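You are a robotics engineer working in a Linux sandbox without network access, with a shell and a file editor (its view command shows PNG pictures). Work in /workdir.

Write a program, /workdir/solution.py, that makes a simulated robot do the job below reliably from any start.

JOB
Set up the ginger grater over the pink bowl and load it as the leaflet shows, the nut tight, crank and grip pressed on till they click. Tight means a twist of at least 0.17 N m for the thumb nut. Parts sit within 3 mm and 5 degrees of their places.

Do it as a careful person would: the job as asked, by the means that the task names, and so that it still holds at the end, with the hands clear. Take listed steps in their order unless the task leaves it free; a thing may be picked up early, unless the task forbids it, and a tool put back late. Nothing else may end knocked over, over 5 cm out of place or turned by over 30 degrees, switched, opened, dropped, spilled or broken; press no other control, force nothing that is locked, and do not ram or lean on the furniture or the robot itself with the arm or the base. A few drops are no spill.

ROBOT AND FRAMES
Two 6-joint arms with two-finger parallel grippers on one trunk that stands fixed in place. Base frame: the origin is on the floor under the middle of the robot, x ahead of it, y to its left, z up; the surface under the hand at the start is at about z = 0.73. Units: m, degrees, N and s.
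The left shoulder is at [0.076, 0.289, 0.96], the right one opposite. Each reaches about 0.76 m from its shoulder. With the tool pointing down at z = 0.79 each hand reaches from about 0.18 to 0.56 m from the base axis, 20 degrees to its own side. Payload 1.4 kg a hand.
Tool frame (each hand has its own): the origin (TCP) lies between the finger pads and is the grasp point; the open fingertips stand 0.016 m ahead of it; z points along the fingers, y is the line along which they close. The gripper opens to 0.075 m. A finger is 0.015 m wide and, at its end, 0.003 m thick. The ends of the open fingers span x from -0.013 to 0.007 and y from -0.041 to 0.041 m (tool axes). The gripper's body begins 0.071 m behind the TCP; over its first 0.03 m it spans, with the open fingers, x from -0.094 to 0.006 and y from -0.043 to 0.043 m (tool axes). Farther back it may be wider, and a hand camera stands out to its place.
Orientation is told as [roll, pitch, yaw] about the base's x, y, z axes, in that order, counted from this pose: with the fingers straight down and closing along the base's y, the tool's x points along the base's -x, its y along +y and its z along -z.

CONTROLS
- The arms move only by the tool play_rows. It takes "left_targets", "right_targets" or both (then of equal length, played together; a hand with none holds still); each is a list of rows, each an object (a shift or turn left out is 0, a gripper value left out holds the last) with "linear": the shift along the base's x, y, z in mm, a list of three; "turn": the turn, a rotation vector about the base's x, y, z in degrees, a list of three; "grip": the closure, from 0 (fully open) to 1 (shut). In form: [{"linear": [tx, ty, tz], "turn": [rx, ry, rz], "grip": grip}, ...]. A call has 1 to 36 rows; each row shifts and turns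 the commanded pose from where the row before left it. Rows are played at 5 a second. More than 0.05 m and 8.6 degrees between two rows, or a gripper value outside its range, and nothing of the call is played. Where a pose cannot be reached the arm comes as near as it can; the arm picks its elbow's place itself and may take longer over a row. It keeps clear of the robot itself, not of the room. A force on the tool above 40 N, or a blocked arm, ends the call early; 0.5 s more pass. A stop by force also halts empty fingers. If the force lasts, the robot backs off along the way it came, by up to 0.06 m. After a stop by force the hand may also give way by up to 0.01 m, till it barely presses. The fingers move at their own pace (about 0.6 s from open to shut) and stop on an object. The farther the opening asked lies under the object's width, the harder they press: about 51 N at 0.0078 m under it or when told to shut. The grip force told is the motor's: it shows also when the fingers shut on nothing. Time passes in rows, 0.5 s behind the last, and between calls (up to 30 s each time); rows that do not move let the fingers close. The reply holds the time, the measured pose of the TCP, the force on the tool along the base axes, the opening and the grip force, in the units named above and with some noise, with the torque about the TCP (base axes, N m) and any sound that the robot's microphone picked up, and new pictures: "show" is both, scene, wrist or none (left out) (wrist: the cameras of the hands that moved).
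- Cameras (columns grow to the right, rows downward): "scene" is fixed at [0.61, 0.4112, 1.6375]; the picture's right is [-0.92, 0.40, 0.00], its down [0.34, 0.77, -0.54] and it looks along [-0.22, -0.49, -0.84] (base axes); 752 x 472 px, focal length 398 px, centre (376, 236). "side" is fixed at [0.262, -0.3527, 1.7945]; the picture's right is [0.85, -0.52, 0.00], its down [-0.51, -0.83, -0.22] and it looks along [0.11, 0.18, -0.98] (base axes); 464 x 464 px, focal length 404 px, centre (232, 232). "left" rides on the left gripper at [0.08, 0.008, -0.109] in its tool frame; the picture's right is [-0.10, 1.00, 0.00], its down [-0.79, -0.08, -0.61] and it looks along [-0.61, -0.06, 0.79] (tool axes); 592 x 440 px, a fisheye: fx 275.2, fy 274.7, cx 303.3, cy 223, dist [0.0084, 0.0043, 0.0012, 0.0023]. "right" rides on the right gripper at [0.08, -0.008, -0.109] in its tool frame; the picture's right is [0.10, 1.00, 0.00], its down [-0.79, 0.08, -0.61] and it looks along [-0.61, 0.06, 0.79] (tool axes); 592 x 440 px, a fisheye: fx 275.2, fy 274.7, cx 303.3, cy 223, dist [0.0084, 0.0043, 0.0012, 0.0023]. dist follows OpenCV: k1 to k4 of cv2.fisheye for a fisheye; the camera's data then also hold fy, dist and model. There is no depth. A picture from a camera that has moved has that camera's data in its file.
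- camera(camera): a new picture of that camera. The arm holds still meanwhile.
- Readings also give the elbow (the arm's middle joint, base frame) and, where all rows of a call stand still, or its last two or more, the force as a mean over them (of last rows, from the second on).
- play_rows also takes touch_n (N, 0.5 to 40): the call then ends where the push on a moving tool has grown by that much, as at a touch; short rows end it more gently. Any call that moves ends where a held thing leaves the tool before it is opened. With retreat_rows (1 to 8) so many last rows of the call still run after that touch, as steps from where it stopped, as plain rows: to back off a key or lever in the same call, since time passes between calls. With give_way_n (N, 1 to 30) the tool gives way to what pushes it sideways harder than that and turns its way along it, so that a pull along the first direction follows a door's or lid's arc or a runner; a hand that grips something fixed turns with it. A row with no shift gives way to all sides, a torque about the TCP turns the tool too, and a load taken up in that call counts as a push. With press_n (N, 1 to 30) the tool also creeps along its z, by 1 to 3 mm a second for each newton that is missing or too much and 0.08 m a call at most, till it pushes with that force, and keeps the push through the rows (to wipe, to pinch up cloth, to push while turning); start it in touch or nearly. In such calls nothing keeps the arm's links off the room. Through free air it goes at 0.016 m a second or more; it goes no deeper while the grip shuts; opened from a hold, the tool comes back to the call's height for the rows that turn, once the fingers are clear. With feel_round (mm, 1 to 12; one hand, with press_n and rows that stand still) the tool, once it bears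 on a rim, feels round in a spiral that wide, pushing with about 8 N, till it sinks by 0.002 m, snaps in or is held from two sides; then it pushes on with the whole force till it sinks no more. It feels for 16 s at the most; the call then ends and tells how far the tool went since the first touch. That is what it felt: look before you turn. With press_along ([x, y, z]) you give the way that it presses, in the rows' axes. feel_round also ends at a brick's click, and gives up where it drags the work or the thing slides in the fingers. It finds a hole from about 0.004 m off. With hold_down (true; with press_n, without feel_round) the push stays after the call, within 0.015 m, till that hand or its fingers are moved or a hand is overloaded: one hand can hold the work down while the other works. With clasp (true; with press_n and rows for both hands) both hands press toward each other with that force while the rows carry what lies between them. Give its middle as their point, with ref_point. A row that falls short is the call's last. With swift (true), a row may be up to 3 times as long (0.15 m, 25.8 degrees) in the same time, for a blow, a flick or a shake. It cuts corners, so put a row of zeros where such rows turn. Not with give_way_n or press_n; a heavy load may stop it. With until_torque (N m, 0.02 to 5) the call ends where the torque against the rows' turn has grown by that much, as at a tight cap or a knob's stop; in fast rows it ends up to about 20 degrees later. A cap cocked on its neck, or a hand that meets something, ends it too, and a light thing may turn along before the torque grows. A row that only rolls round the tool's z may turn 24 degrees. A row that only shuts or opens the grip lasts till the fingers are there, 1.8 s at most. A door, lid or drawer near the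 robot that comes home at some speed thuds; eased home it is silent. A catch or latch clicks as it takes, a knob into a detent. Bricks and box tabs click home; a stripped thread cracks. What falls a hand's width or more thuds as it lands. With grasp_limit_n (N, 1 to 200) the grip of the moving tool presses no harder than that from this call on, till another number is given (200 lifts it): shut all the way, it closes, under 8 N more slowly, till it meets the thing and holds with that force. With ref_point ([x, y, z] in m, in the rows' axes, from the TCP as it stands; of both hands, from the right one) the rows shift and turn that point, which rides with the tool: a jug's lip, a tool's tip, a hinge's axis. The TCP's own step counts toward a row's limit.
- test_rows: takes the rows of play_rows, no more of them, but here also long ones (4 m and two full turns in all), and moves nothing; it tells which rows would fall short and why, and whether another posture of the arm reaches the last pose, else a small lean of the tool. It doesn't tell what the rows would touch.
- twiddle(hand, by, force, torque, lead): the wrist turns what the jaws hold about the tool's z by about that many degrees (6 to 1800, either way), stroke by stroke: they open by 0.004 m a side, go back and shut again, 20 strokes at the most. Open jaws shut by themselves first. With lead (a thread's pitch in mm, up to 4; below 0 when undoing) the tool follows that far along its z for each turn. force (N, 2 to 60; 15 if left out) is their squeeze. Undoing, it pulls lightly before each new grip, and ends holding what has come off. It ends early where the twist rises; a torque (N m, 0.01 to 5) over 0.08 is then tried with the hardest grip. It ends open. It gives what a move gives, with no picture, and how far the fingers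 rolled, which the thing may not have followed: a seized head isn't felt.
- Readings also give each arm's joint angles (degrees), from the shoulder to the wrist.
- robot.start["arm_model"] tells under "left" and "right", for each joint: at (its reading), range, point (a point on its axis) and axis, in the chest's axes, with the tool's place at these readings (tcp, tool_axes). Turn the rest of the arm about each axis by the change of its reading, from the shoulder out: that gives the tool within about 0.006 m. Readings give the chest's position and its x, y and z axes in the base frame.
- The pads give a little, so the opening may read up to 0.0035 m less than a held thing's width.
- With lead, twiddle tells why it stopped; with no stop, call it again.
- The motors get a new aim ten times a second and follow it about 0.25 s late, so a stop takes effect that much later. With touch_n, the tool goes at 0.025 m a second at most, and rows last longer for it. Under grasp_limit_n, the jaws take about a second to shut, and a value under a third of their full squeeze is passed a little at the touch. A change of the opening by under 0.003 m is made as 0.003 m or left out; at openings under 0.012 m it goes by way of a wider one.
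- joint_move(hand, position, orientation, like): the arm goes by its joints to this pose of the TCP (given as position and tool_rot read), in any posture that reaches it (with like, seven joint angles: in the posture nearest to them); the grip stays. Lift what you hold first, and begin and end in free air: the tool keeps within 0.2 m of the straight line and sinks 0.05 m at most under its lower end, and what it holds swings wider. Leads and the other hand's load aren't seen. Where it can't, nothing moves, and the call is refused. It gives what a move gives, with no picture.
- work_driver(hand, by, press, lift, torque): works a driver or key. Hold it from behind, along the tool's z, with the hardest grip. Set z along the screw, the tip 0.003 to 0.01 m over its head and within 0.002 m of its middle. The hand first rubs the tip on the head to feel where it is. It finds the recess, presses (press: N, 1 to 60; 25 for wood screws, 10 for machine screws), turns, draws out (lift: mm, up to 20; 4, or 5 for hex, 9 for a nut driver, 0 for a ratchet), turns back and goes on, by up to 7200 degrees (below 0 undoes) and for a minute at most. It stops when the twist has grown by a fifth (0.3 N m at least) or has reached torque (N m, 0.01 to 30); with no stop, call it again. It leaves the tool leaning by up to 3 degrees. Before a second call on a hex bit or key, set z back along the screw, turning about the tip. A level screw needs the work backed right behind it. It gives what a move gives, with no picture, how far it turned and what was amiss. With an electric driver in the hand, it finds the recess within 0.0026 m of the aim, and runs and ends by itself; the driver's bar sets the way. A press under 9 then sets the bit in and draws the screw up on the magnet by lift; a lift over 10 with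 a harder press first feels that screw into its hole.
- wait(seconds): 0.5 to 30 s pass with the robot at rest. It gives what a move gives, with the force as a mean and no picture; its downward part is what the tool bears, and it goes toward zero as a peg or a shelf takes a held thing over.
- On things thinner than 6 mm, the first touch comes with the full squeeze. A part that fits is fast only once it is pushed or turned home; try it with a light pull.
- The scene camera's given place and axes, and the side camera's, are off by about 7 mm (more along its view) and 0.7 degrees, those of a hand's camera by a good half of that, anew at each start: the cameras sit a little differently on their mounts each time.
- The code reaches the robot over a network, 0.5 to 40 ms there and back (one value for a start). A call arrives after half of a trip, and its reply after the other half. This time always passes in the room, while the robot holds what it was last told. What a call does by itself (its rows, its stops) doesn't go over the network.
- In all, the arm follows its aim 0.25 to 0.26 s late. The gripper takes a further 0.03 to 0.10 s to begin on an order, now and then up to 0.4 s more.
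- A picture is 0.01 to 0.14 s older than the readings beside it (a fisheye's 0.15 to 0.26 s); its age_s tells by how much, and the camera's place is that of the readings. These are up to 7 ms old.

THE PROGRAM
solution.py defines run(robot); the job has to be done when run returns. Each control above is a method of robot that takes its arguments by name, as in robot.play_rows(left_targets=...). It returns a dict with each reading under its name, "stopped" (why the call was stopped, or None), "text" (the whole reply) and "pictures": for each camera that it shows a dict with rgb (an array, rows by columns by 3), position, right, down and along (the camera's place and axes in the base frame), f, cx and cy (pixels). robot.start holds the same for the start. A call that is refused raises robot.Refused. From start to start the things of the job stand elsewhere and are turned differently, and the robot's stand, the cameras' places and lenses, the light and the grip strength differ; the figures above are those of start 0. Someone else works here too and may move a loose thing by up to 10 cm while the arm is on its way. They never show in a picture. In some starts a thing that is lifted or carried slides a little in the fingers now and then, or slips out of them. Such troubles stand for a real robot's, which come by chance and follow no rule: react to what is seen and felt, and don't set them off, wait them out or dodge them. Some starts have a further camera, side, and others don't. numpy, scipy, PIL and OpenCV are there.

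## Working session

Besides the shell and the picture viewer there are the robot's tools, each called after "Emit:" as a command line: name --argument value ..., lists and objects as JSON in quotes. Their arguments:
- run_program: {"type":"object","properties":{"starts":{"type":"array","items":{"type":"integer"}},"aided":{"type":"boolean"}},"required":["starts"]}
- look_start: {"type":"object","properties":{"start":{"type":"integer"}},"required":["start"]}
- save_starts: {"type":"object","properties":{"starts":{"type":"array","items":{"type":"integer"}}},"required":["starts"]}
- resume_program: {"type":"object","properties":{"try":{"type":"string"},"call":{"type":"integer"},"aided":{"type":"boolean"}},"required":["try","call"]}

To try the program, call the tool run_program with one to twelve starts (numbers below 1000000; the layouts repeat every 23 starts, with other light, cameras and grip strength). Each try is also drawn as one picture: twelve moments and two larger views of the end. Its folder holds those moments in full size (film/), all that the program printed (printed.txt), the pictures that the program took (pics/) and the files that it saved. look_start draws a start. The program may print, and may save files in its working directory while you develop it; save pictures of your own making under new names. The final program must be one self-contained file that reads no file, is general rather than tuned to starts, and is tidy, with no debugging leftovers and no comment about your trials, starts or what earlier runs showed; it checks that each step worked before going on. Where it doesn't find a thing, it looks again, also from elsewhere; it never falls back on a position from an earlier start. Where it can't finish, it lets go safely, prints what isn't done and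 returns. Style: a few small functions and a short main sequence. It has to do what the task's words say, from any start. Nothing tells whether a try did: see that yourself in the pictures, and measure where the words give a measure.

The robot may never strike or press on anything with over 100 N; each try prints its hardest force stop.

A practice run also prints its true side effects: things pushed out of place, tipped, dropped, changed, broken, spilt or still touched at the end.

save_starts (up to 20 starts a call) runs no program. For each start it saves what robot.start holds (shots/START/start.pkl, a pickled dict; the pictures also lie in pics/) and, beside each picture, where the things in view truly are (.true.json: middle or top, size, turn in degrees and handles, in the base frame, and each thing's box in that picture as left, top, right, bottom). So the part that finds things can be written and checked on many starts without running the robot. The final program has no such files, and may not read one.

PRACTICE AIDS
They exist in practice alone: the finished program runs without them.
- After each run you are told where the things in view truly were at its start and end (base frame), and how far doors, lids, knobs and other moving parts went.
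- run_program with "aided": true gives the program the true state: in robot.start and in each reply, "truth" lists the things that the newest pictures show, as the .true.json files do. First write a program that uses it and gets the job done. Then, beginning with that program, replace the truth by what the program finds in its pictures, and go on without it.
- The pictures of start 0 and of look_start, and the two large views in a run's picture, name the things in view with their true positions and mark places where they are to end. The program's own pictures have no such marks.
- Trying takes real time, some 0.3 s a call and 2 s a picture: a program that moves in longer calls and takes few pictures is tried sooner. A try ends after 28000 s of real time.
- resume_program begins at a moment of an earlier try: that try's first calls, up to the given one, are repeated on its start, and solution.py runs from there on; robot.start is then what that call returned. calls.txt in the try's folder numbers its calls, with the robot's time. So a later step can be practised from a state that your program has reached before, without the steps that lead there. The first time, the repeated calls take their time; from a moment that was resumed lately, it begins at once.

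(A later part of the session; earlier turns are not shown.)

View /workdir/start0/pics/000_scene.png

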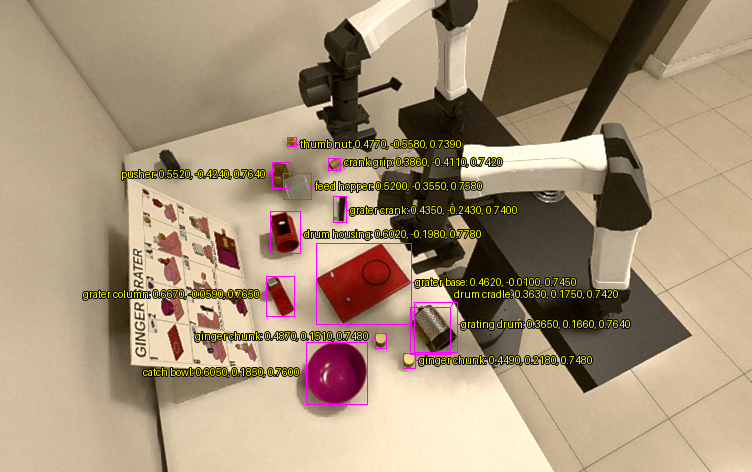

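```bash
cd /workdir/dev; cat load.py | head -12; cat > t_dbg3.py <<'E'
exec(open('t_dbg.py').read())
w,R_=state('032*','housing'); S=seats(w); th=w.drum; seat=S[th]
for t in w.things: print(t.name,to_step(t.pose)[:3],round(float(yaw_of(t.pose))))
for a in w.arms:
    c1=grasp_costs(a,th,[th.pose],(0,0,35))[0]; c2=grasp_costs(a,th,[seat.pose],seat.pose[:3,2]*seat.clear)[0].min(0); c3=grasp_costs(a,th,[seat.pose],seat.pose[:3,2]*20)[0].min(0)
    f=lambda c:[(i//72*15,i%72//36,-180+10*(i%36),round(float(c[i]),1)) for i in np.flatnonzero(np.isfinite(c))]
    print(a.side,'pick',f(c1.min(0)),'\n seat',f(c2),'\n seat20',f(c3))
E
python3 t_dbg3.py | sed 's/np.int64//g; s/[()]//g' | cut -c1-1200
```

```text
import glob,pickle,sys,time,os,json
if os.path.exists('/workdir/v/a.png'): os.remove('/workdir/v/a.png')
_src=''.join(open(f).read() for f in sorted(glob.glob('/workdir/src/[0-8]*.py')))
open('/tmp/_lib.py','w').write(_src)
exec(compile(_src,'/tmp/_lib.py','exec'))
np.set_printoptions(precision=2,suppress=True,linewidth=170)
def sheet(ims,w,f='/workdir/v/a.png'):
    ims=list(ims)
    while len(ims)%w: ims.append(np.zeros_like(ims[0]))
    cv2.imwrite(f,np.vstack([np.hstack(ims[i:i+w]) for i in range(0,len(ims),w)]))
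def overlay(view,items,n=500,pad=8,gamma=.7,roi=None,blockers=(),text=''):
    px=[visible_lines(view,g,p,blockers)[1] for g,p in items]
base [376.8  83.6 729.6] -88
bowl [375.7 122.6 745.2] -28
drum [236.  315.3 764.1] -5
cradle [235.2 324.3 730.1] -86
housing [377.8  29.6 797.5] -88
column [367.8  23.4 745.6] -88
pusher [ 424.4 -508.7  729.9] 104
crank [507.8 -94.7 742.3] 126
ginger [376.4 435.5 730. ] 0
second_ginger [415.1 527.6 730. ] 0
nut [326.9  22.  751.7] 53
grip [ 219.  -220.2  741.9] -114
hopper [ 416.2 -248.8  730.2] 26
left pick [] 
 seat [0, 0, -50, 5.8, 0, 0, -40, 5.6, 0, 0, 20, 4.4, 0, 0, 30, 3.6, 0, 0, 40, 2.9, 0, 0, 50, 2.4, 0, 0, 60, 2.0, 0, 0, 70, 1.8, 0, 0, 80, 1.8, 0, 0, 90, 1.9, 0, 0, 100, 4.6, 0, 1, -50, 5.8, 0, 1, -40, 5.6, 0, 1, 20, 4.4, 0, 1, 30, 3.6, 0, 1, 40, 2.9, 0, 1, 50, 2.4, 0, 1, 60, 2.0, 0, 1, 70, 1.8, 0, 1, 80, 1.8, 0, 1, 90, 1.9, 0, 1, 100, 4.6, 15, 0, -60, 5.8, 15, 0, -50, 5.1, 15, 0, -40, 5.5, 15, 0, 20, 4.8, 15, 0, 30, 3.9, 15, 0, 40, 3.2, 15, 0, 50, 2.8, 15, 0, 60, 2.9, 15, 0, 70, 3.2, 15, 0, 80, 4.2, 15, 1, -60, 5.8, 15, 1, -50, 5.1, 15, 1, -40, 5.5, 15, 1, 20, 4.8, 15, 1, 30, 3.9, 15, 1, 40, 3.2, 15, 1, 50, 2.8, 15, 1, 60, 2.9, 15, 1, 70, 3.2, 15, 1, 80, 4.2, 30, 0, -70, 4.6, 30, 0, -60, 4.2, 30, 0, -50, 4.4, 30, 0, -40, 5.2, 30, 0, 10, 8.0, 30, 0, 20, 5.0, 30, 0, 30, 4.3, 30, 0, 40, 3.8, 30, 0, 50, 3.5, 30, 0, 60, 6.4, 30, 1, -70, 4.6, 30, 1, -60, 4.2, 30, 1, -50, 4.4, 30, 1, -40, 5.2, 30, 1, 10, 8.0, 30, 1, 20, 5.0, 30, 1, 30, 4.3, 30, 1, 40, 3.8, 30, 1, 50, 3.5, 30, 1, 60, 6.4, 45, 0, -50, 8.3, 45, 0, 20, 8.4, 45, 1, -50, 8.3, 45, 1, 20, 8.4, 60, 0, -50, 5.0, 60, 0, -40, 5.4, 60, 0, 20, 5.0, 60, 0, 30, 4.5, 60, 0, 40, 3.9, 60, 0, 50, 3.5, 60, 0, 60, 4.9, 60, 1, -50, 5.0, 60, 1,
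 seat20 [0, 0, -50, 5.8, 0, 0, -40, 5.6, 0, 0, 10, 6.4, 0, 0, 20, 4.4, 0, 0, 30, 3.5, 0, 0, 40, 2.9, 0, 0, 50, 2.4, 0, 0, 60, 2.0, 0, 0, 70, 1.8, 0, 0, 80, 1.8, 0, 0, 90, 1.9, 0, 0, 100, 4.7, 0, 1, -50, 5.8, 0, 1, -40, 5.6, 0, 1, 10, 6.4, 0, 1, 20, 4.4, 0, 1, 30, 3.5, 0, 1, 40, 2.9, 0, 1, 50, 2.4, 0, 1, 60, 2.0, 0, 1, 70, 1.8, 0, 1, 80, 1.8, 0, 1, 90, 1.9, 0, 1, 100, 4.7, 15, 0, -60, 5.8, 15, 0, -50, 5.1, 15, 0, -40, 5.5, 15, 0, 10, 7.1, 15, 0, 20, 4.8, 15, 0, 30, 3.9, 15, 0, 40, 3.2, 15, 0, 50, 2.7, 15, 0, 60, 2.9, 15, 0, 70, 3.2, 15, 0, 80, 4.2, 15, 1, -60, 5.8, 15, 1, -50, 5.1, 15, 1, -40, 5.5, 15, 1, 10, 7.1, 15, 1, 20, 4.8, 15, 1, 30, 3.9, 15, 1, 40, 3.2, 15, 1, 50, 2.7, 15, 1, 60, 2.9, 15, 1, 70, 3.2, 15, 1, 80, 4.2, 30, 0, -70, 4.6, 30, 0, -60, 4.2, 30, 0, -50, 4.4, 30, 0, -40, 5.2, 30, 0, 10, 8.0, 30, 0, 20, 5.0, 30, 0, 30, 4.1, 30, 0, 40, 3.6, 30, 0, 50, 3.5, 30, 0, 60, 6.4, 30, 1, -70, 4.6, 30, 1, -60, 4.2, 30, 1, -50, 4.4, 30, 1, -40, 5.2, 30, 1, 10, 8.0, 30, 1, 20, 5.0, 30, 1, 30, 4.1, 30, 1, 40, 3.6, 30, 1, 50, 3.5, 30, 1, 60, 6.4, 45, 0, -50, 8.3, 45, 0, 10, 8.7, 45, 0, 20, 6.1, 45, 0, 30, 5.8, 45, 0, 50, 6.4, 45, 0, 60, 5.8, 45, 1, -50, 8.3, 45, 1, 10, 8.7, 45, 1, 20
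right pick [] 
 seat [30, 0, -90, 4.1, 30, 1, -90, 4.1, 75, 0, -110, 4.0, 75, 1, -110, 4.0] 
 seat20 [0, 0, -130, 3.7, 0, 0, -120, 2.3, 0, 0, -110, 2.0, 0, 1, -130, 3.7, 0, 1, -120, 2.3, 0, 1, -110, 2.0, 15, 0, -120, 3.8, 15, 1, -120, 3.8, 30, 0, -90, 3.9, 30, 0, -80, 4.3, 30, 1, -90, 3.9, 30, 1, -80, 4.3, 45, 0, -90, 3.0, 45, 0, -80, 3.2, 45, 1, -90, 3.0, 45, 1, -80, 3.2, 60, 0, -90, 2.5, 60, 0, -80, 4.4, 60, 1, -90, 2.5, 60, 1, -80, 4.4, 75, 0, -120, 3.4, 75, 0, -110, 3.2, 75, 0, -100, 3.1, 75, 0, -90, 2.8, 75, 1, -120, 3.4, 75, 1, -110, 3.2, 75, 1, -100, 3.1, 75, 1, -90, 2.8]
```

```bash
cd /workdir/dev; cat t_body2.py; cat > t_b3.py <<'E'
from load import *
ims=[]
for i,cam in((0,'scene'),(0,'side'),(14,'scene')):
    s=pickle.load(open(f'../shots/{i}/start.pkl','rb')); p=s['pictures'][cam]; im=p['rgb'][...,::-1].copy(); im=(255*(im/255.)**.6).astype(np.uint8)
    R=np.array([p['right'],p['down'],p['along']]); o=np.array(p['position'])*1000
    K=2; im=cv2.resize(im,None,fx=K,fy=K,interpolation=cv2.INTER_CUBIC)
    q=(TRUNK.lines[:,:3]-o)@R.T; px=(q[:,:2]/q[:,2:]*p['f']+[p['cx'],p['cy']])*K
    for u in px: cv2.circle(im,tuple(int(x) for x in u),1,(0,255,0),-1)
    c=px.mean(0).astype(int); x0=int(np.clip(c[0]-350,0,im.shape[1]-700)); y0=int(np.clip(c[1]-400,0,im.shape[0]-800)); ims.append(cv2.resize(im[y0:y0+800,x0:x0+700],None,fx=.75,fy=.75,interpolation=cv2.INTER_AREA))
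sheet(ims,3)
E
python3 t_b3.py
```

```text
from load import *
from scipy.optimize import minimize
B,free,r=pickle.load(open('/tmp/body.pkl','rb')); bad=np.array([b[0] for b in B]); 
free=free[(free[:,6:,0]-r[6:]).min(1)<200]; print(len(free))
names='x z0 z1 y  shr shz fing plate s1 s2 cam mot wri up elb fore w3'.split()
p0=np.array([150,835,890,480,55,990,0,0,0,0,0,0,0,0,0,0,0.])
def gap(c,p,arg=False):
    rr=r+np.r_[p[13],p[14],[p[15]]*3,p[16],[p[6]]*56,[p[7]]*12,p[8:13]]
    d=np.stack([c[...,0]-p[0],abs(c[...,1])-p[3],abs(c[...,2]-(p[1]+p[2])/2)-(p[2]-p[1])/2],-1)
    g=norm(np.maximum(d,0))+np.minimum(d.max(-1),0)
    g2=np.maximum(np.hypot(c[...,0]-60,abs(c[...,1])-300)-p[4],abs(c[...,2]-(p[5]+890)/2)-(p[5]-890)/2); g2[:,:2]=99
    g=np.minimum(g,g2)-rr
    return g.argmin(1) if arg else g.min(1)
def loss(p): return np.minimum(np.logaddexp(0,gap(bad,p)/2),5).sum()+np.minimum(np.logaddexp(0,-gap(free,p)/2),8).sum()+(((p-p0)/np.r_[[40]*6,2,[10]*10])**2).sum()
p=minimize(loss,p0,method='BFGS',options=dict(eps=.3,maxiter=50)).x
print(dict(zip(names,p.round().tolist()))); print(np.sort(gap(bad,p))[-25:],np.sort(gap(free,p))[:15])
for i in np.argsort(-gap(bad,p))[:8]: k=gap(bad,p,1)[i]; print(k,bad[i,k],B[i][2])
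import collections; print(collections.Counter(gap(bad,p,1).tolist()))
```

View /workdir/v/a.png

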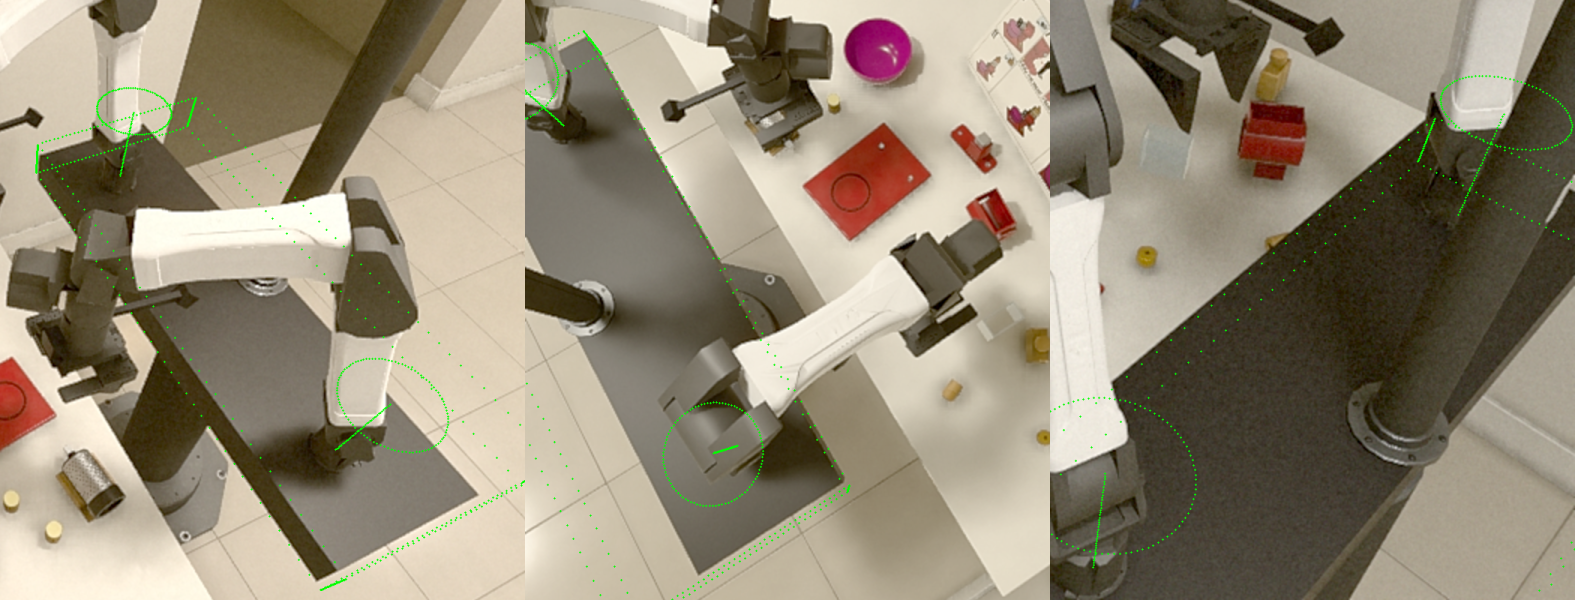

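```bash
cd /workdir/dev; python3 - <<'E'
from sub import *
sub('65','box((-200, 165), both(440), (795, 868))','box((-200, 154), both(440), (805, 880))')
E
python3 t_dbg3.py | sed 's/np.int64//g; s/[()]//g' | grep pick | cut -c1-300; python3 build.py m2 '032*' housing
```

```text
left pick [0, 0, -120, 5.2, 0, 0, -110, 5.0, 0, 0, -100, 5.7, 0, 0, 80, 5.6, 0, 0, 90, 4.3, 0, 0, 100, 4.2, 0, 0, 110, 4.2, 0, 1, -120, 5.2, 0, 1, -110, 5.0, 0, 1, -100, 5.7, 0, 1, 80, 5.6, 0, 1, 90, 4.3, 0, 1, 100, 4.2, 0, 1, 110, 4.2] 
right pick [] 
resume /workdir/runs/032_start14 call 416
```

Emit:
resume_program --try "032_start14" --call 416 --aided true

```text
start 14: the program ran to its end; ended at 664 s after 65 calls; force stops 0; side effects: rotary housing is still touched; rotary drum is still touched; picture: runs/035_start14/film.png
truly, at the start (base frame, m): grater base middle [0.378, 0.079, 0.745], turned -89.0 degrees; catch bowl middle [0.455, 0.298, 0.76], turned 96.0 degrees; grater column middle [0.229, 0.131, 0.765], turned 26.0 degrees; drum housing middle [0.314, -0.349, 0.778], turned -145.0 degrees; grating drum middle [0.242, 0.312, 0.764], turned 93.0 degrees; feed hopper middle [0.411, -0.251, 0.758], turned 25.0 degrees; ginger chunk middle [0.385, 0.429, 0.748], turned 81.0 degrees; ginger chunk middle [0.425, 0.52, 0.748], turned -131.0 degrees; pusher middle [0.416, -0.51, 0.764], turned -77.0 degrees; thumb nut middle [0.31, -0.095, 0.739], turned -9.0 degrees; grater crank middle [0.502, -0.07, 0.74], turned 125.0 degrees; crank grip middle [0.209, -0.234, 0.742], turned 64.0 degrees; drum cradle middle [0.242, 0.321, 0.742], turned -87.0 degrees; leaflet middle [0.693, 0.051, 0.863], turned -89.0 degrees
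truly, at the end (base frame, m): grater base middle [0.378, 0.079, 0.745], turned -89.0 degrees; catch bowl middle [0.379, 0.118, 0.775], turned 62.0 degrees; grater column middle [0.368, 0.018, 0.779], turned -89.0 degrees; drum housing middle [0.379, 0.023, 0.845], turned -89.0 degrees; grating drum middle [0.378, 0.032, 0.85], turned 122.0 degrees; feed hopper middle [0.411, -0.251, 0.758], turned 25.0 degrees; ginger chunk middle [0.385, 0.429, 0.748], turned 81.0 degrees; ginger chunk middle [0.425, 0.52, 0.748], turned -131.0 degrees; pusher middle [0.416, -0.51, 0.764], turned -77.0 degrees; thumb nut middle [0.328, 0.018, 0.76], turned 20.0 degrees; grater crank middle [0.502, -0.07, 0.74], turned 125.0 degrees; crank grip middle [0.209, -0.234, 0.742], turned 64.0 degrees; leaflet middle [0.693, 0.051, 0.863], turned -89.0 degrees; drum cradle middle [0.242, 0.321, 0.742], turned -86.0 degrees
```

```bash
cd /workdir; ./L 035 432 | tail -48; ls runs/035*/pics | grep png | tail -5; cat dev/show.py dev/raw.py
```

```text
 437 see l drum 0.82 164 d [0.5 -0.1 -0.5 0.3 0.3 -0.] sd 1.71 err [-5.2 4. 1.2]
 440 grp l housing 0.84 156 d [0.2 1. -0.2 -0.7 -0.6 -0.1] sd 4.36 err [0. 5.5 1.9]
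 440 see l housing 0.00 0 d [0. 0. 0. 0. 0. 0.] sd 1.19 err [0. 5.5 1.9]
 440 see l drum 0.68 137 d [0.3 0. 0. 0.1 -0.1 -0.] sd 0.59 err [-2.1 4.6 -0.]
 440 > frame_mouth left drum _
 442 grp r housing 0.70 463 d [-3.5 -1.1 2.2 0.6 0.9 0.3] sd 6.39 err [-0. 5.4 1.8]
 442 see r housing 0.85 278 d [0.6 -2. 0.7 -0.1 -0.2 0.4] sd 2.15 err [-0.1 5.3 1.8]
 442 see r drum 0.58 65 d [1.6 0.5 0.7 0.1 -0.1 0.] sd 1.54 err [-2. 4.9 0.7]
 442 > enter left drum _ 62
 445 grp l housing 0.85 199 d [-0.4 2.3 0.9 -0.9 -0.5 0.2] sd 1.56 err [-0.1 5.3 1.8]
 445 see l housing 0.67 7 d [-0.4 -0.1 -0.1 -0. -0. 0.] sd 0.88 err [-0.1 5.3 1.8]
 445 see l drum 0.68 137 d [0.1 -0. -0. 0.1 -0. -0.] sd 0.50 err [-2.1 5.4 1.2]
 446 grp r housing 0.73 439 d [-0.5 0.6 0.1 0.6 0.6 -0.1] sd 0.58 err [-0.1 5.3 1.8]
 446 see r housing 0.80 262 d [0.1 -0.3 0.1 0.1 0.1 -0.] sd 0.56 err [-0.1 5.3 1.8]
 446 see r drum 0.42 28 d [-0. 0.3 0.2 -0.1 0. -0.2] sd 1.04 err [-2.1 5.4 1.2]
 449 grp l housing 0.84 197 d [-0.2 -0.4 0.5 -0.9 -0.3 -0.3] sd 0.92 err [-0.1 5.3 1.8]
 449 see l housing 0.24 3 d [0. -0.1 -0. 0. 0. 0.] sd 0.74 err [-0.1 5.3 1.8]
 449 see l drum 0.66 134 d [0.2 -0. 0. 0. -0. -0.] sd 0.46 err [-2.8 4.8 1.1]
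 450 grp r housing 0.72 419 d [-0.5 0.6 -0. 0.5 0.5 -0.] sd 0.47 err [-0.1 5.3 1.8]
 450 see r housing 0.80 260 d [0.1 -0.2 0.1 0.1 0.1 0.1] sd 0.46 err [-0.1 5.3 1.8]
 450 see r drum 0.42 26 d [0.5 0.6 0.5 0. -0.1 -0.] sd 0.93 err [-2.8 4.8 1.1]
 452 miss [0.2 -0.6 70.6 0. -0.3 0.]
 455 slid 9.51 of 8.59 F 6.09
 455 miss [0.6 -0.4 61.1 -0.1 -0.3 0.1]
 456 miss [1.2 -0.3 60.4 -0.1 -0.3 -0.]
 476 slid 58.82 of 64.40 F 8.66
 476 miss [2.5 -0.8 1.7 -0.1 0.6 0.1]
 476 SNAP drum cpu 9.66 t 653.50
 480 grp l housing 0.61 192 d [4. 0.7 -0. -0.6 -0.4 -0.3] sd 2.04 err [-1.1 6.3 0.8]
 480 see l housing 0.44 56 d [3.1 -1.4 1.2 0.2 0. 0.1] sd 1.67 err [-1.1 6.3 0.8]
 480 see l drum 0.54 91 d [0.1 -0.1 -0.1 0.1 0.3 0.] sd 0.42 err [-1.4 2.7 1.9]
 481 grp r housing 0.64 421 d [1.5 1.7 -1.7 -0.1 0.7 -0.5] sd 5.20 err [-1.1 6.2 0.8]
 481 see r housing 0.75 205 d [2.3 0. -1.1 -0.3 -0. 0.] sd 2.40 err [-1.2 6.1 0.8]
 481 see r drum 0.48 30 d [0.8 0.3 0.7 0.1 -0.1 0.5] sd 1.60 err [-1.6 2.5 1.9]
 481 miss [2.3 -1.2 2.7 -0.1 0.9 0.1]
 481 SNAP seen cpu 12.76 t 663.60
 481 END cpu 12.76
499_right.png
502_left.png
503_right.png
534_left.png
535_right.png
"""show.py run [n or n:name or a-b ...]"""
from load import *
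K=dict(base=BASE,bowl=BOWL,drum=DRUM,cradle=CRADLE,housing=HOUSING,column=COLUMN,pusher=PUSHER,crank=CRANK,ginger=GINGER,second_ginger=GINGER,nut=NUT,grip=GRIP,hopper=HOPPER)
if 'LEAFLET' in globals(): K['leaflet']=LEAFLET
SH=dict({k:v.shape for k,v in K.items()},FINGER=FINGER,PALM=PALM)
@functools.cache
def last(d):
    R=pickle.load(open(d+'/rec.pkl','rb')); return R[3] if len(R)>3 else R[0][-1]['k']
def picture(d,n,cam):
    fs=sorted((f[:-4] for f in glob.glob(d+'/pics/*.png') if '/000_' not in f),key=lambda f:int(f.split('/')[-1].split('_')[0]))
    f=fs[n-1+len(fs)-last(d)] if n else f'{d}/pics/000_{cam}'; p=json.load(open(f+'.json')); p['rgb']=cv2.imread(f+'.png')[...,::-1].copy(); return p
if __name__=='__main__':
    d=glob.glob('/workdir/runs/'+sys.argv[1])[0]; rec=pickle.load(open(d+'/rec.pkl','rb'))[0]; ims=[]; N=int(os.environ.get('N',330)); pad=int(os.environ.get('PAD',14))
    for a in sys.argv[2:]:
        rng,_,name=a.partition(':'); lo,_,hi=rng.partition('-')
        for r in rec:
            if int(lo)<=r['n']<=int(hi or lo) and r['name'].startswith(name):
                v=View(picture(d,r['k'],r['cam']),None)
                ims.append(overlay(v,[([(SH[r['name']],EYE)],r[os.environ.get('WHICH','pose')])],n=N,pad=pad,blockers=[(SH[s],p) for s,p in r['blockers'] if s in SH],text=f"{r['n']} {r['name']} {r['score']:.2f}"))
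    sheet(ims,min(len(ims),1330//N))
"""raw.py run k k k : pictures by index (negative from the end)"""
from load import *
d=glob.glob('/workdir/runs/'+sys.argv[1]+'*')[0]; N=int(os.environ.get('N',440))
fs=sorted((f for f in glob.glob(d+'/pics/*.png') if '/000_' not in f),key=lambda f:int(f.split('/')[-1].split('_')[0]))
sheet([cv2.resize(cv2.imread(fs[int(k)])[::-1,::-1],(N,N*440//592),interpolation=cv2.INTER_AREA) for k in sys.argv[2:]],min(len(sys.argv)-2,1330//N))
```

```bash
cd /workdir/dev; N=660 PAD=30 python3 show.py '035*' 481:drum 437:drum
```

```text
(no output)
```

View /workdir/v/a.png

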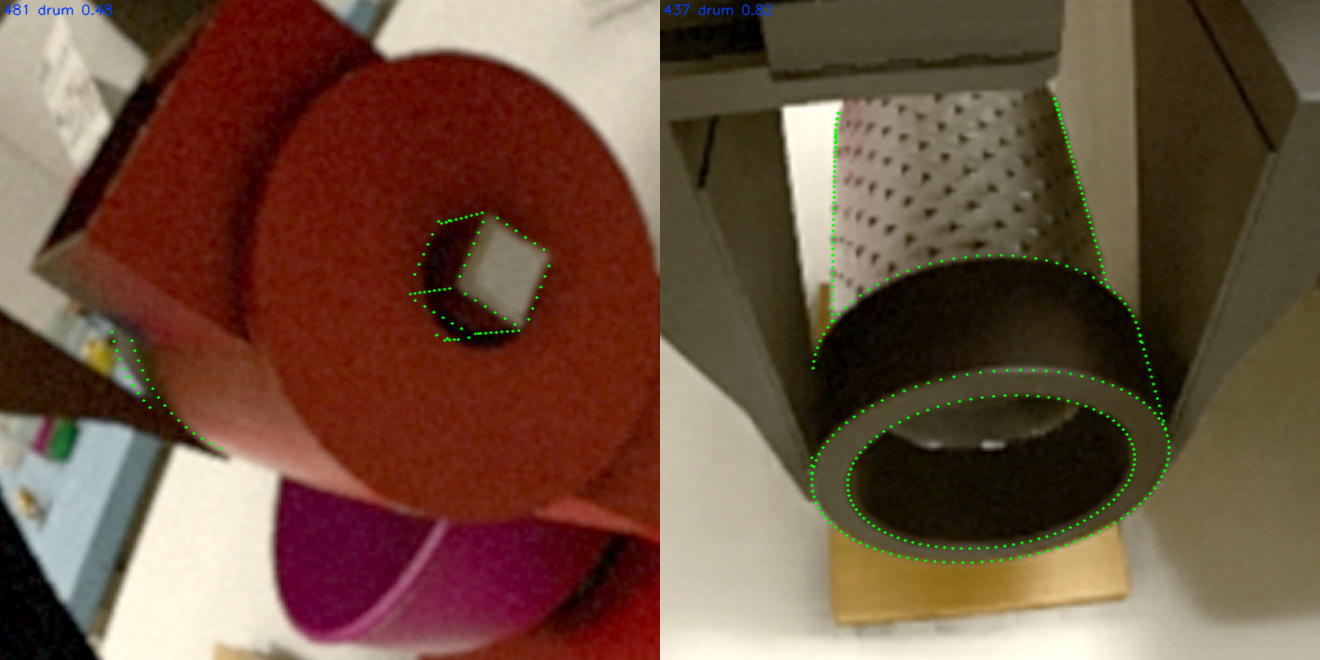

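```bash
cd /workdir/dev; python3 - <<'E'
from sub import *
sub('30','''CRADLE = Kind(''','''HUB_PRESS = Kind(CRANK.shape, [(0, pinch((0, 0, 20), yaw, 0, lean, range(-60, 61, 10))) for yaw in range(0, 180, 20) for lean in (-25, 0, 25)])
GRIP_CLAMP = Kind(GRIP.shape, [(52, pinch((0, 0, 7), bite=7, lean=90))])
CRADLE = Kind(''')
redef('67','grasp_costs','''
def grasp_costs(arm, thing, poses, away, push=(0, 0, 0), kind=None):
    """How awkward it is to hold the thing, by pose, fold and grasp, and to move it away so far."""
    kind = kind or thing.kind
    tools = (np.array(poses)[:, None] @ kind.folds)[:, :, None] @ kind.grasps
    costs = np.full(tools.shape[:3], np.inf)
    index = np.argwhere(sound_grasps(kind) & (tools[..., 2, 2] < 0.1))
    tools = tools[tuple(index.T)]
    joints = arm.joints_for(np.array([tools, tools @ shift(z=-45), shift(*away) @ tools]))
    strain = arm.strain(joints[0], push) if norm(push) else 0 * joints[0]
    room = np.minimum(slack(joints).min(0), slack(joints[0] + strain))
    keep = room > 2
    if keep.any():
        centres, radii = arm_balls(arm, joints[:, keep].reshape(-1, 6), np.tile(opening(kind.widths[index[keep, 2]]), 3))
        gap = np.minimum(gap_to(obstacles(arm.world, thing), centres, radii), 4 * ((centres[..., 2] - 1.2 * radii).min(1) - TABLE))
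        if arm.other.held:
            gap = np.minimum(gap, gap_to_arm(arm.other, [arm.other.read], centres, radii))
        gap = np.minimum(gap, 15 + fence_gap(arm.world, centres, radii) / 4).reshape(3, -1).min(0)
        tilt = np.degrees(np.arccos(np.clip(-tools[keep, 2, 2], -1, 1)))
        effort = norm(strain[keep]) / 15 if norm(push) else tilt / 45
        costs[tuple(index[keep].T)] = np.where(gap > 2.5, 10 / room[keep] + 12 / np.maximum(gap, 1) + effort ** 2, np.inf)
    return costs
''')
redef('67','best_grasp','''
def best_grasp(kind, costs):
    """The tool's place on the thing, and the width, for the least of costs by fold and grasp."""
    fold, grasp = np.unravel_index(costs.argmin(), costs.shape)
    if np.isinf(costs.min()):
        raise Setback("no grasp suits")
    return kind.folds[fold] @ kind.grasps[grasp], kind.widths[grasp]
''')
redef('65','clearance','''
def gap_to_arm(arm, joints, centres, radii):
    others, sizes = arm_balls(arm, np.array(joints), arm.width)
    apart = [(cdist(centres.reshape(-1, 3), other) - sizes).min(1).reshape(len(centres), -1) for other in others]
    return (apart - radii).min((0, 2)) - 10


def clearance(arm, joints, booked=()):
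    """For each set of joint angles, how far the arm and its load stay from everything, and from where the other arm will be."""
    centres, radii = arm_balls(arm, joints, arm.width, arm.held)
    return np.min([gap_to(obstacles(arm.world, arm.held), centres, radii), gap_to_arm(arm.other, [arm.other.read, *booked], centres, radii),
                   (centres[..., 2] - radii).min(1) - TABLE, fence_gap(arm.world, centres, radii) + 20], 0)
''')
sub('75','''            options.append((costs.min(), arm, *best_grasp(thing, costs)))
        cost, arm, grasp, width = min(options, key=lambda option: option[0])
        if np.isinf(cost):
            raise Setback(f"no grasp suits the {thing.name}")
        rest(arm.other)
''','''            options.append((costs, arm))
        costs, arm = min(options, key=lambda option: option[0].min())
        grasp, width = best_grasp(thing.kind, costs)
        rest(arm.other)
''')
sub('65','if abs(arm.read - joints).max() > 3:\n        travel','if abs(arm.read - joints).max() > 3 and not arm.held:\n        travel')
sub('70','arm = min(world.arms, key=lambda arm: norm(spot - SHOULDER[arm.side]))','arm = min(world.arms, key=lambda arm: (bool(arm.held), norm(spot - SHOULDER[arm.side])))')
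sub('75','''    point_camera(arm.other, mouth, [thing, seat.host], across, booked=[arm.joints_for(over(thing, seat, 0))])
''','''    if not arm.other.held:
        point_camera(arm.other, mouth, [thing, seat.host], across, booked=[arm.joints_for(over(thing, seat, 0))])
''')
E
cat > m4.py <<'E'
@harness
def run(robot):
    w=begin(robot); S=seats(w); th=w.crank; seat=S[th]
    w.drum.put(w.housing,S[w.drum].place,spread(.3,.3,.5,.3,.3,3)); type(w.left).held=property(lambda s:w.drum if s is w.left else next((t for t in w.things if t.parent is s),None))
    look(w.right,w.housing,w.drum)
    a=fetch(th,seat,[w.right]); bring(a,th,seat); snap(w,'over'); enter(a,th,seat,seat.depth-6)
    slide(a,-seat.pose[:3,2],miss_of(th,seat)[2]+4,4); watch(th,seat,w.arms); miss_of(th,seat); snap(w,'in')
E
python3 build.py m4 '035*' seen
```

```text
resume /workdir/runs/035_start14 call 481
```

Emit:
resume_program --try "035_start14" --call 481 --aided true

```text
start 14: the program ran to its end; ended at 667 s after 5 calls; force stops 0; side effects: rotary housing is still touched; rotary drum is still touched; picture: runs/036_start14/film.png
truly, at the start (base frame, m): grater base middle [0.378, 0.079, 0.745], turned -89.0 degrees; catch bowl middle [0.455, 0.298, 0.76], turned 96.0 degrees; grater column middle [0.229, 0.131, 0.765], turned 26.0 degrees; drum housing middle [0.314, -0.349, 0.778], turned -145.0 degrees; grating drum middle [0.242, 0.312, 0.764], turned 93.0 degrees; feed hopper middle [0.411, -0.251, 0.758], turned 25.0 degrees; ginger chunk middle [0.385, 0.429, 0.748], turned 81.0 degrees; ginger chunk middle [0.425, 0.52, 0.748], turned -131.0 degrees; pusher middle [0.416, -0.51, 0.764], turned -77.0 degrees; thumb nut middle [0.31, -0.095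, 0.739], turned -9.0 degrees; grater crank middle [0.502, -0.07, 0.74], turned 125.0 degrees; crank grip middle [0.209, -0.234, 0.742], turned 64.0 degrees; drum cradle middle [0.242, 0.321, 0.742], turned -87.0 degrees; leaflet middle [0.693, 0.051, 0.863], turned -89.0 degrees
truly, at the end (base frame, m): grater base middle [0.378, 0.079, 0.745], turned -89.0 degrees; catch bowl middle [0.379, 0.118, 0.775], turned 62.0 degrees; grater column middle [0.368, 0.018, 0.779], turned -89.0 degrees; drum housing middle [0.379, 0.023, 0.845], turned -89.0 degrees; grating drum middle [0.378, 0.032, 0.85], turned 121.0 degrees; feed hopper middle [0.411, -0.251, 0.758], turned 25.0 degrees; ginger chunk middle [0.385, 0.429, 0.748], turned 81.0 degrees; ginger chunk middle [0.425, 0.52, 0.748], turned -131.0 degrees; pusher middle [0.416, -0.51, 0.764], turned -77.0 degrees; grater crank middle [0.502, -0.07, 0.74], turned 125.0 degrees; crank grip middle [0.209, -0.234, 0.742], turned 64.0 degrees; leaflet middle [0.693, 0.051, 0.863], turned -89.0 degrees; drum cradle middle [0.242, 0.321, 0.742], turned -86.0 degrees
CRASH Setback('no grasp suits')
```

```bash
cd /workdir; ./L 036 | grep -v grp | tail -60
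```

```text
 484 see r housing 0.75 201 d [0.4 -0. -0. -0.2 0.2 0.1] sd 0.74 err [-1.2 6. 0.8]
 484 see r drum 0.41 28 d [0.4 -0.3 0.1 -1.1 -0.1 -0.] sd 0.69 err [-0.3 -0.2 -0.4]
 484 > fetch crank _ (right)
 484 > inspect crank
 486 > scan _
 486 see r crank 0.53 87 d [3.2 -0.5 4.3 -0.9 0.3 0.5] sd 2.44 err [2.2 4.7 1.]
 486 see r crank 0.55 90 d [3.3 -0.5 4.3 -0.9 0.3 0.5] sd 2.44 err [2.2 4.7 1.]
 486 > find crank
 486 SETBACK no grasp suits
 486 CRASH no grasp suits
 486 END cpu 1.95
```

```bash
cd /workdir/dev; cat > t_dbg3.py <<'E'
exec(open('t_dbg.py').read())
w,R_=state('035*','seen'); S=seats(w); th=w.crank; seat=S[th]; a=w.right
print(to_step(th.pose),th.pose[:3,:3].round(1).tolist(),th.lead,th.known)
f=lambda c:[(int(i//36),int(-180+10*(i%36)),round(float(c[i]),1)) for i in np.flatnonzero(np.isfinite(c))]
print('sound',[x[:2] for x in f(np.where(sound_grasps(CRANK),0,np.inf))])
c1=grasp_costs(a,th,[th.pose],(0,0,35))[0]; print('pick',f(c1.min(0)))
for k in range(0,360,45):
    P=seat.pose@turn('z',k); print(P[:3,0].round(1),f(grasp_costs(a,th,[P],seat.pose[:3,2]*seat.clear)[0].min(0)))
E
python3 t_dbg3.py | sed 's/[()]//g' | cut -c1-500; N=440 PAD=30 python3 show.py '036*' 486
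```

```text
[507.5 -95.2 742.3  45.3  95.2  92.9] [[-0.6, -0.0, 0.8], [0.8, 0.0, 0.6], [-0.1, 1.0, 0.0]] 0.9307658204229339 3.1903819785634235
sound [0, -180, 0, -170, 0, -160, 0, -40, 0, -30, 0, -20, 0, -10, 0, 0, 0, 160, 0, 170, 1, -180, 1, -20, 1, -10, 1, 0, 1, 10, 1, 20, 1, 140, 1, 150, 1, 160, 1, 170]
pick [0, -160, 2.9, 1, 150, 3.0]
[ 0. -0.  1.] []
[-0.7 -0.   0.7] []
[-1. -0.  0.] []
[-0.7 -0.  -0.7] []
[-0.  0. -1.] []
[ 0.7  0.  -0.7] []
[ 1.  0. -0.] []
[0.7 0.  0.7] []
```

View /workdir/v/a.png

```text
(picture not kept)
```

```bash
cd /workdir/dev; python3 - <<'E'
from sub import *
sub('30','[(13.5, pinch((41, 0, 7), bite=5, lean=90))],','[(13.5, pinch((x, 0, 7), bite=5, lean=90)) for x in (30, 36)],')
sub('67','''def opening(width):
    return np.minimum(width + 24, 75)''','''def opening(width, spare=24):
    return np.minimum(width + spare, 75)''')
sub('67','away, push=(0, 0, 0), kind=None)','away, spare=24, push=(0, 0, 0), kind=None)')
sub('67','opening(kind.widths[index[keep, 2]]), 3','opening(kind.widths[index[keep, 2]], spare), 3')
sub('75','grasp_costs(arm, thing, [seat.pose], seat.pose[:3, 2] * seat.clear)','grasp_costs(arm, thing, [seat.pose @ shift(z=seat.tight)], seat.pose[:3, 2] * seat.clear, 12)')
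sub('75','''push=5, clear=20, mouth=8):
        self.host, self.place, self.depth, self.push = host, place, depth, push''','''push=5, clear=20, mouth=8, tight=0):
        self.host, self.place, self.depth, self.push, self.tight = host, place, depth, push, tight''')
sub('75','set_jaws(arm, arm.width + 16)\n    if thing','set_jaws(arm, arm.width + 14)\n    if thing')
sub('80','turn("x", 180), 13.9)','turn("x", 180), 13.9, tight=5)')
sub('80','13.7), 16.3)','13.7), 16.3, tight=5)')
E
sed -i 's/P=seat.pose@turn(.z.,k);/P=seat.pose@turn("z",k)@shift(z=5);/; s/seat.clear)/seat.clear,12)/' t_dbg3.py; python3 t_dbg3.py | sed 's/[()]//g' | cut -c1-400
cat > t_fit.py <<'E'
"""t_fit.py run n name : refit with a wide prior"""
from show import *
d=glob.glob('/workdir/runs/'+sys.argv[1])[0]; rec=pickle.load(open(d+'/rec.pkl','rb'))[0]; ims=[]
for a in sys.argv[2:]:
  n,name=a.split(':'); r=[r for r in rec if r['n']==int(n) and r['name']==name][0]
  v=View(picture(d,r['k'],r['cam']),None); bl=[(SH[s],p) for s,p in r['blockers']]
  for extra in (spread(.3,.3),spread(6,4)):
    f=best_fit(v,[(SH[name],EYE)],r['guess'],r['doubt']+extra,bl); print(f.score,f.support,to_step(inv(r['guess'])@f.pose),np.sqrt(np.diag(r['doubt'])))
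    ims.append(overlay(v,[([(SH[name],EYE)],f.pose)],n=440,pad=15,blockers=bl,text=f'{f.score:.2f}'))
sheet(ims,2)
E
python3 t_fit.py '036*' 486:crank
```

```text
[507.5 -95.2 742.3  45.3  95.2  92.9] [[-0.6, -0.0, 0.8], [0.8, 0.0, 0.6], [-0.1, 1.0, 0.0]] 0.9307658204229339 3.1903819785634235
sound [0, -180, 0, -30, 0, -20, 0, -10, 0, 0, 0, 10, 0, 20, 0, 130, 0, 140, 0, 150, 0, 160, 0, 170, 1, -180, 1, -170, 1, -160, 1, -50, 1, -40, 1, -30, 1, -20, 1, -10, 1, 0, 1, 150, 1, 160, 1, 170, 2, -180, 2, -40, 2, -30, 2, -20, 2, -10, 2, 0, 2, 10, 2, 140, 2, 150, 2, 160, 2, 170, 3, -180, 3, -170, 3, -40, 3, -30, 3, -20, 3, -10, 3, 0, 3, 140, 3, 150, 3, 160, 3, 170]
pick [1, 150, 3.4, 1, 160, 3.6, 3, 150, 3.0]
[ 0. -0.  1.] []
[-0.7 -0.   0.7] []
[-1. -0.  0.] []
[-0.7 -0.  -0.7] []
[-0.  0. -1.] []
[ 0.7  0.  -0.7] []
[ 1.  0. -0.] []
[0.7 0.  0.7] []
0.523201236294923 86.20809802961978 [ 3.17 -0.12  4.15 -0.89  0.32  0.49] [2.24 1.62 2.44 0.68 0.62 0.61]
0.7035892847675416 108.14048908615351 [ 3.52 -1.11  4.44 -5.44  0.42 -2.23] [2.24 1.62 2.44 0.68 0.62 0.61]
```

View /workdir/v/a.png

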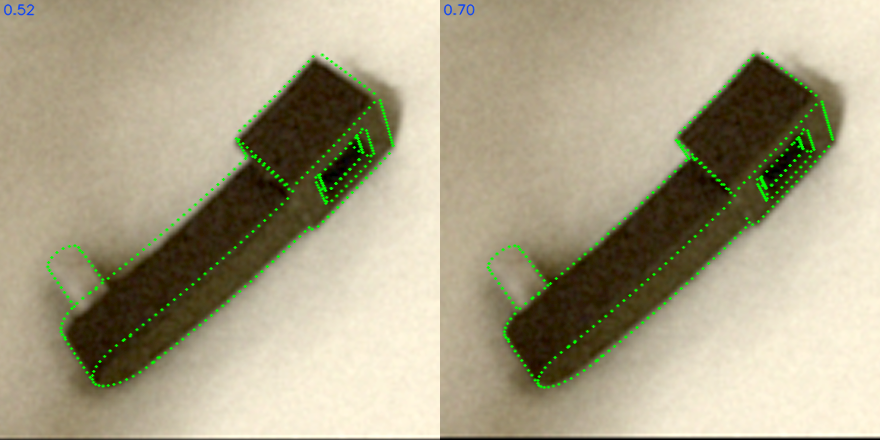

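```bash
cd /workdir/dev; cat >> t_dbg.py <<'E'
def why(a,th,tool,width):
    w=a.world; j=a.joints_for(tool); c,r=arm_balls(a,j,width); out=[]
    for nm,pl in [('trunk',(TRUNK,EYE))]+[(t.name,(t.shape,t.pose)) for t in w.things if t is not th and t.known]:
        g=gap_to([pl],c[:,None],r); 
        if g.min()<8: out.append((nm,round(float(g.min()),1),at(inv(tool),c[g.argmin()]).round().tolist()))
    print(j.round(),'slack',slack(j).round(1),out,'fence',fence_gap(w,c,r).round())
E
cat >> t_dbg3.py <<'E'
for k in range(0,360,90):
  for g in (36+33,36+35,36*3+33,36*3):
    T=seat.pose@turn('z',k)@shift(z=5)@CRANK.grasps[g]
    if T[2,2]<-.6: why(a,th,T,25.5)
E
python3 t_dbg3.py | tail -4; python3 -c "
import layouts
print([t for t in layouts.truth(14) if 'crank' in t['name']])"
```

```text
[ 41.  29.  98.  31. -16.  33.] slack 54.8 [('drum', 2.6, [4.0, 17.0, -18.0]), ('housing', -6.7, [-11.0, 19.0, -32.0])] fence 184.0
[36. 43. 72. 59. -3. 32.] slack 27.1 [('drum', 5.0, [5.0, 15.0, -7.0]), ('housing', -6.7, [1.0, 19.0, -32.0])] fence 152.0
[ 40.  29.  97.  32. -16.  33.] slack 54.5 [('drum', 2.6, [4.0, 17.0, -18.0]), ('housing', -6.7, [1.0, 19.0, -32.0])] fence 178.0
[33. 56. 50. 76.  3. 29.] slack 9.7 [('drum', 6.2, [6.0, 15.0, 2.0]), ('housing', -1.6, [6.0, 14.0, 9.0])] fence 124.0
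[{'name': 'grater crank', 'centre': [0.502, -0.07, 0.74], 'size': [0.076, 0.024, 0.03], 'yaw': 125.0, 'tilt': 90, 'foot_top_z': [0.725, 0.756], 'box': [211, 235, 218, 246]}, {'name': 'crank grip', 'centre': [0.209, -0.234, 0.742], 'size': [0.025, 0.025, 0.033], 'yaw': 64.0, 'tilt': 89, 'foot_top_z': [0.729, 0.755]}]
```

```bash
cd /workdir/dev; python3 - <<'E'
from sub import *
sub('30','for x in (30, 36)],','for x in (36, 41)],')
redef('75','Seat','''
class Seat:
    """Where a thing belongs on another one, and for how long a stretch it slides in; a snug one takes it only part of the way."""

    def __init__(self, host, place, depth, push=5, clear=20, mouth=8, snug=False, handicap=0):
        self.host, self.place, self.depth, self.push, self.snug, self.handicap = host, place, depth, push, snug, handicap
        self.clear, self.mouth = depth + clear, depth + mouth

    @property
    def pose(self):
        return self.host.pose @ self.place

    def costs(self, arm, thing):
        pose = self.pose @ shift(z=self.depth * self.snug)
        return grasp_costs(arm, thing, [pose], pose[:3, 2] * self.clear, 10)[0].min(0) + self.handicap
''')
sub('75','''            costs = grasp_costs(arm, thing, [thing.pose], (0, 0, 35))[0]
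            costs += np.where(allowed, grasp_costs(arm, thing, [seat.pose @ shift(z=seat.tight)], seat.pose[:3, 2] * seat.clear, 12)[0].min(0), np.inf)
            options.append((costs, arm))
''','''            options.append((grasp_costs(arm, thing, [thing.pose], (0, 0, 35))[0] + seat.costs(arm, thing), arm))
''')
sub('75','def fetch(thing, seat, arms, allowed=True)','def fetch(thing, seat, arms)')
sub('80','turn("x", 180), 13.9, tight=5)','turn("x", 180) @ turn("z", -90), 13.9, snug=True)')
sub('80','16.3, tight=5)','16.3, snug=True)')
sub('60','self.aim = self.read = self.reading()\n','self.aim = self.read = self.reading()\n        self.busy = False\n')
sub('65','> 3 and not arm.held:','> 3 and not arm.busy:')
sub('67','if arm.other.held:','if arm.other.busy:')
sub('70','(bool(arm.held), norm','(arm.busy, norm')
sub('75','if not arm.other.held:','if not arm.other.busy:')
sub('75','''        raise Setback(f"the fingers did not close on the {thing.name}")
''','''        raise Setback(f"the fingers did not close on the {thing.name}")
    arm.busy = True
''')
sub('75','    thing = arm.held\n    drive','    thing, arm.busy = arm.held, False\n    drive')
E
cat > m4.py <<'E'
@harness
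def run(robot):
    w=begin(robot); S=seats(w); th=w.crank; seat=S[th]
    w.drum.put(w.housing,S[w.drum].place,spread(.3,.3,.5,.3,.3,3)); w.left.busy=True
    look(w.right,w.housing,w.drum)
    a=fetch(th,seat,[w.right]); log('width',a.width); bring(a,th,seat); snap(w,'over'); enter(a,th,seat,seat.depth-6)
    slide(a,-seat.pose[:3,2],miss_of(th,seat)[2]+4,3); watch(th,seat,w.arms); miss_of(th,seat); snap(w,'in')
E
python3 build.py m4 '035*' seen
```

```text
resume /workdir/runs/035_start14 call 481
```

Emit:
resume_program --try "035_start14" --call 481 --aided true

```text
start 14: the program ran to its end; ended at 667 s after 5 calls; force stops 0; side effects: rotary housing is still touched; rotary drum is still touched; picture: runs/037_start14/film.png
truly, at the start (base frame, m): grater base middle [0.378, 0.079, 0.745], turned -89.0 degrees; catch bowl middle [0.455, 0.298, 0.76], turned 96.0 degrees; grater column middle [0.229, 0.131, 0.765], turned 26.0 degrees; drum housing middle [0.314, -0.349, 0.778], turned -145.0 degrees; grating drum middle [0.242, 0.312, 0.764], turned 93.0 degrees; feed hopper middle [0.411, -0.251, 0.758], turned 25.0 degrees; ginger chunk middle [0.385, 0.429, 0.748], turned 81.0 degrees; ginger chunk middle [0.425, 0.52, 0.748], turned -131.0 degrees; pusher middle [0.416, -0.51, 0.764], turned -77.0 degrees; thumb nut middle [0.31, -0.095, 0.739], turned -9.0 degrees; grater crank middle [0.502, -0.07, 0.74], turned 125.0 degrees; crank grip middle [0.209, -0.234, 0.742], turned 64.0 degrees; drum cradle middle [0.242, 0.321, 0.742], turned -87.0 degrees; leaflet middle [0.693, 0.051, 0.863], turned -89.0 degrees
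truly, at the end (base frame, m): grater base middle [0.378, 0.079, 0.745], turned -89.0 degrees; catch bowl middle [0.379, 0.118, 0.775], turned 62.0 degrees; grater column middle [0.368, 0.018, 0.779], turned -89.0 degrees; drum housing middle [0.379, 0.023, 0.845], turned -89.0 degrees; grating drum middle [0.378, 0.032, 0.85], turned 121.0 degrees; feed hopper middle [0.411, -0.251, 0.758], turned 25.0 degrees; ginger chunk middle [0.385, 0.429, 0.748], turned 81.0 degrees; ginger chunk middle [0.425, 0.52, 0.748], turned -131.0 degrees; pusher middle [0.416, -0.51, 0.764], turned -77.0 degrees; grater crank middle [0.502, -0.07, 0.74], turned 125.0 degrees; crank grip middle [0.209, -0.234, 0.742], turned 64.0 degrees; leaflet middle [0.693, 0.051, 0.863], turned -89.0 degrees; drum cradle middle [0.242, 0.321, 0.742], turned -86.0 degrees
CRASH Setback('no grasp suits')
```

```bash
cd /workdir; ./L 037 | grep -v "grp\|see l" | tail -60
```

```text
 484 see r housing 0.74 198 d [0.5 0. -0. -0.1 0.2 0.1] sd 0.74 err [-1.2 6. 0.8]
 484 see r drum 0.39 26 d [0.4 -0.3 0.2 -1.1 -0.1 -0.] sd 0.69 err [-0.3 -0.2 -0.4]
 484 > fetch crank _ (right)
 484 > inspect crank
 486 > scan _
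 486 see r crank 0.53 86 d [2.4 -0.2 3.9 -0.8 0.2 0.3] sd 2.47 err [2.2 4.7 1.]
 486 see r crank 0.53 86 d [2.4 -0.2 3.9 -0.8 0.1 0.3] sd 2.47 err [2.2 4.7 1.]
 486 > find crank
 486 SETBACK no grasp suits
 486 CRASH no grasp suits
 486 END cpu 2.12
```

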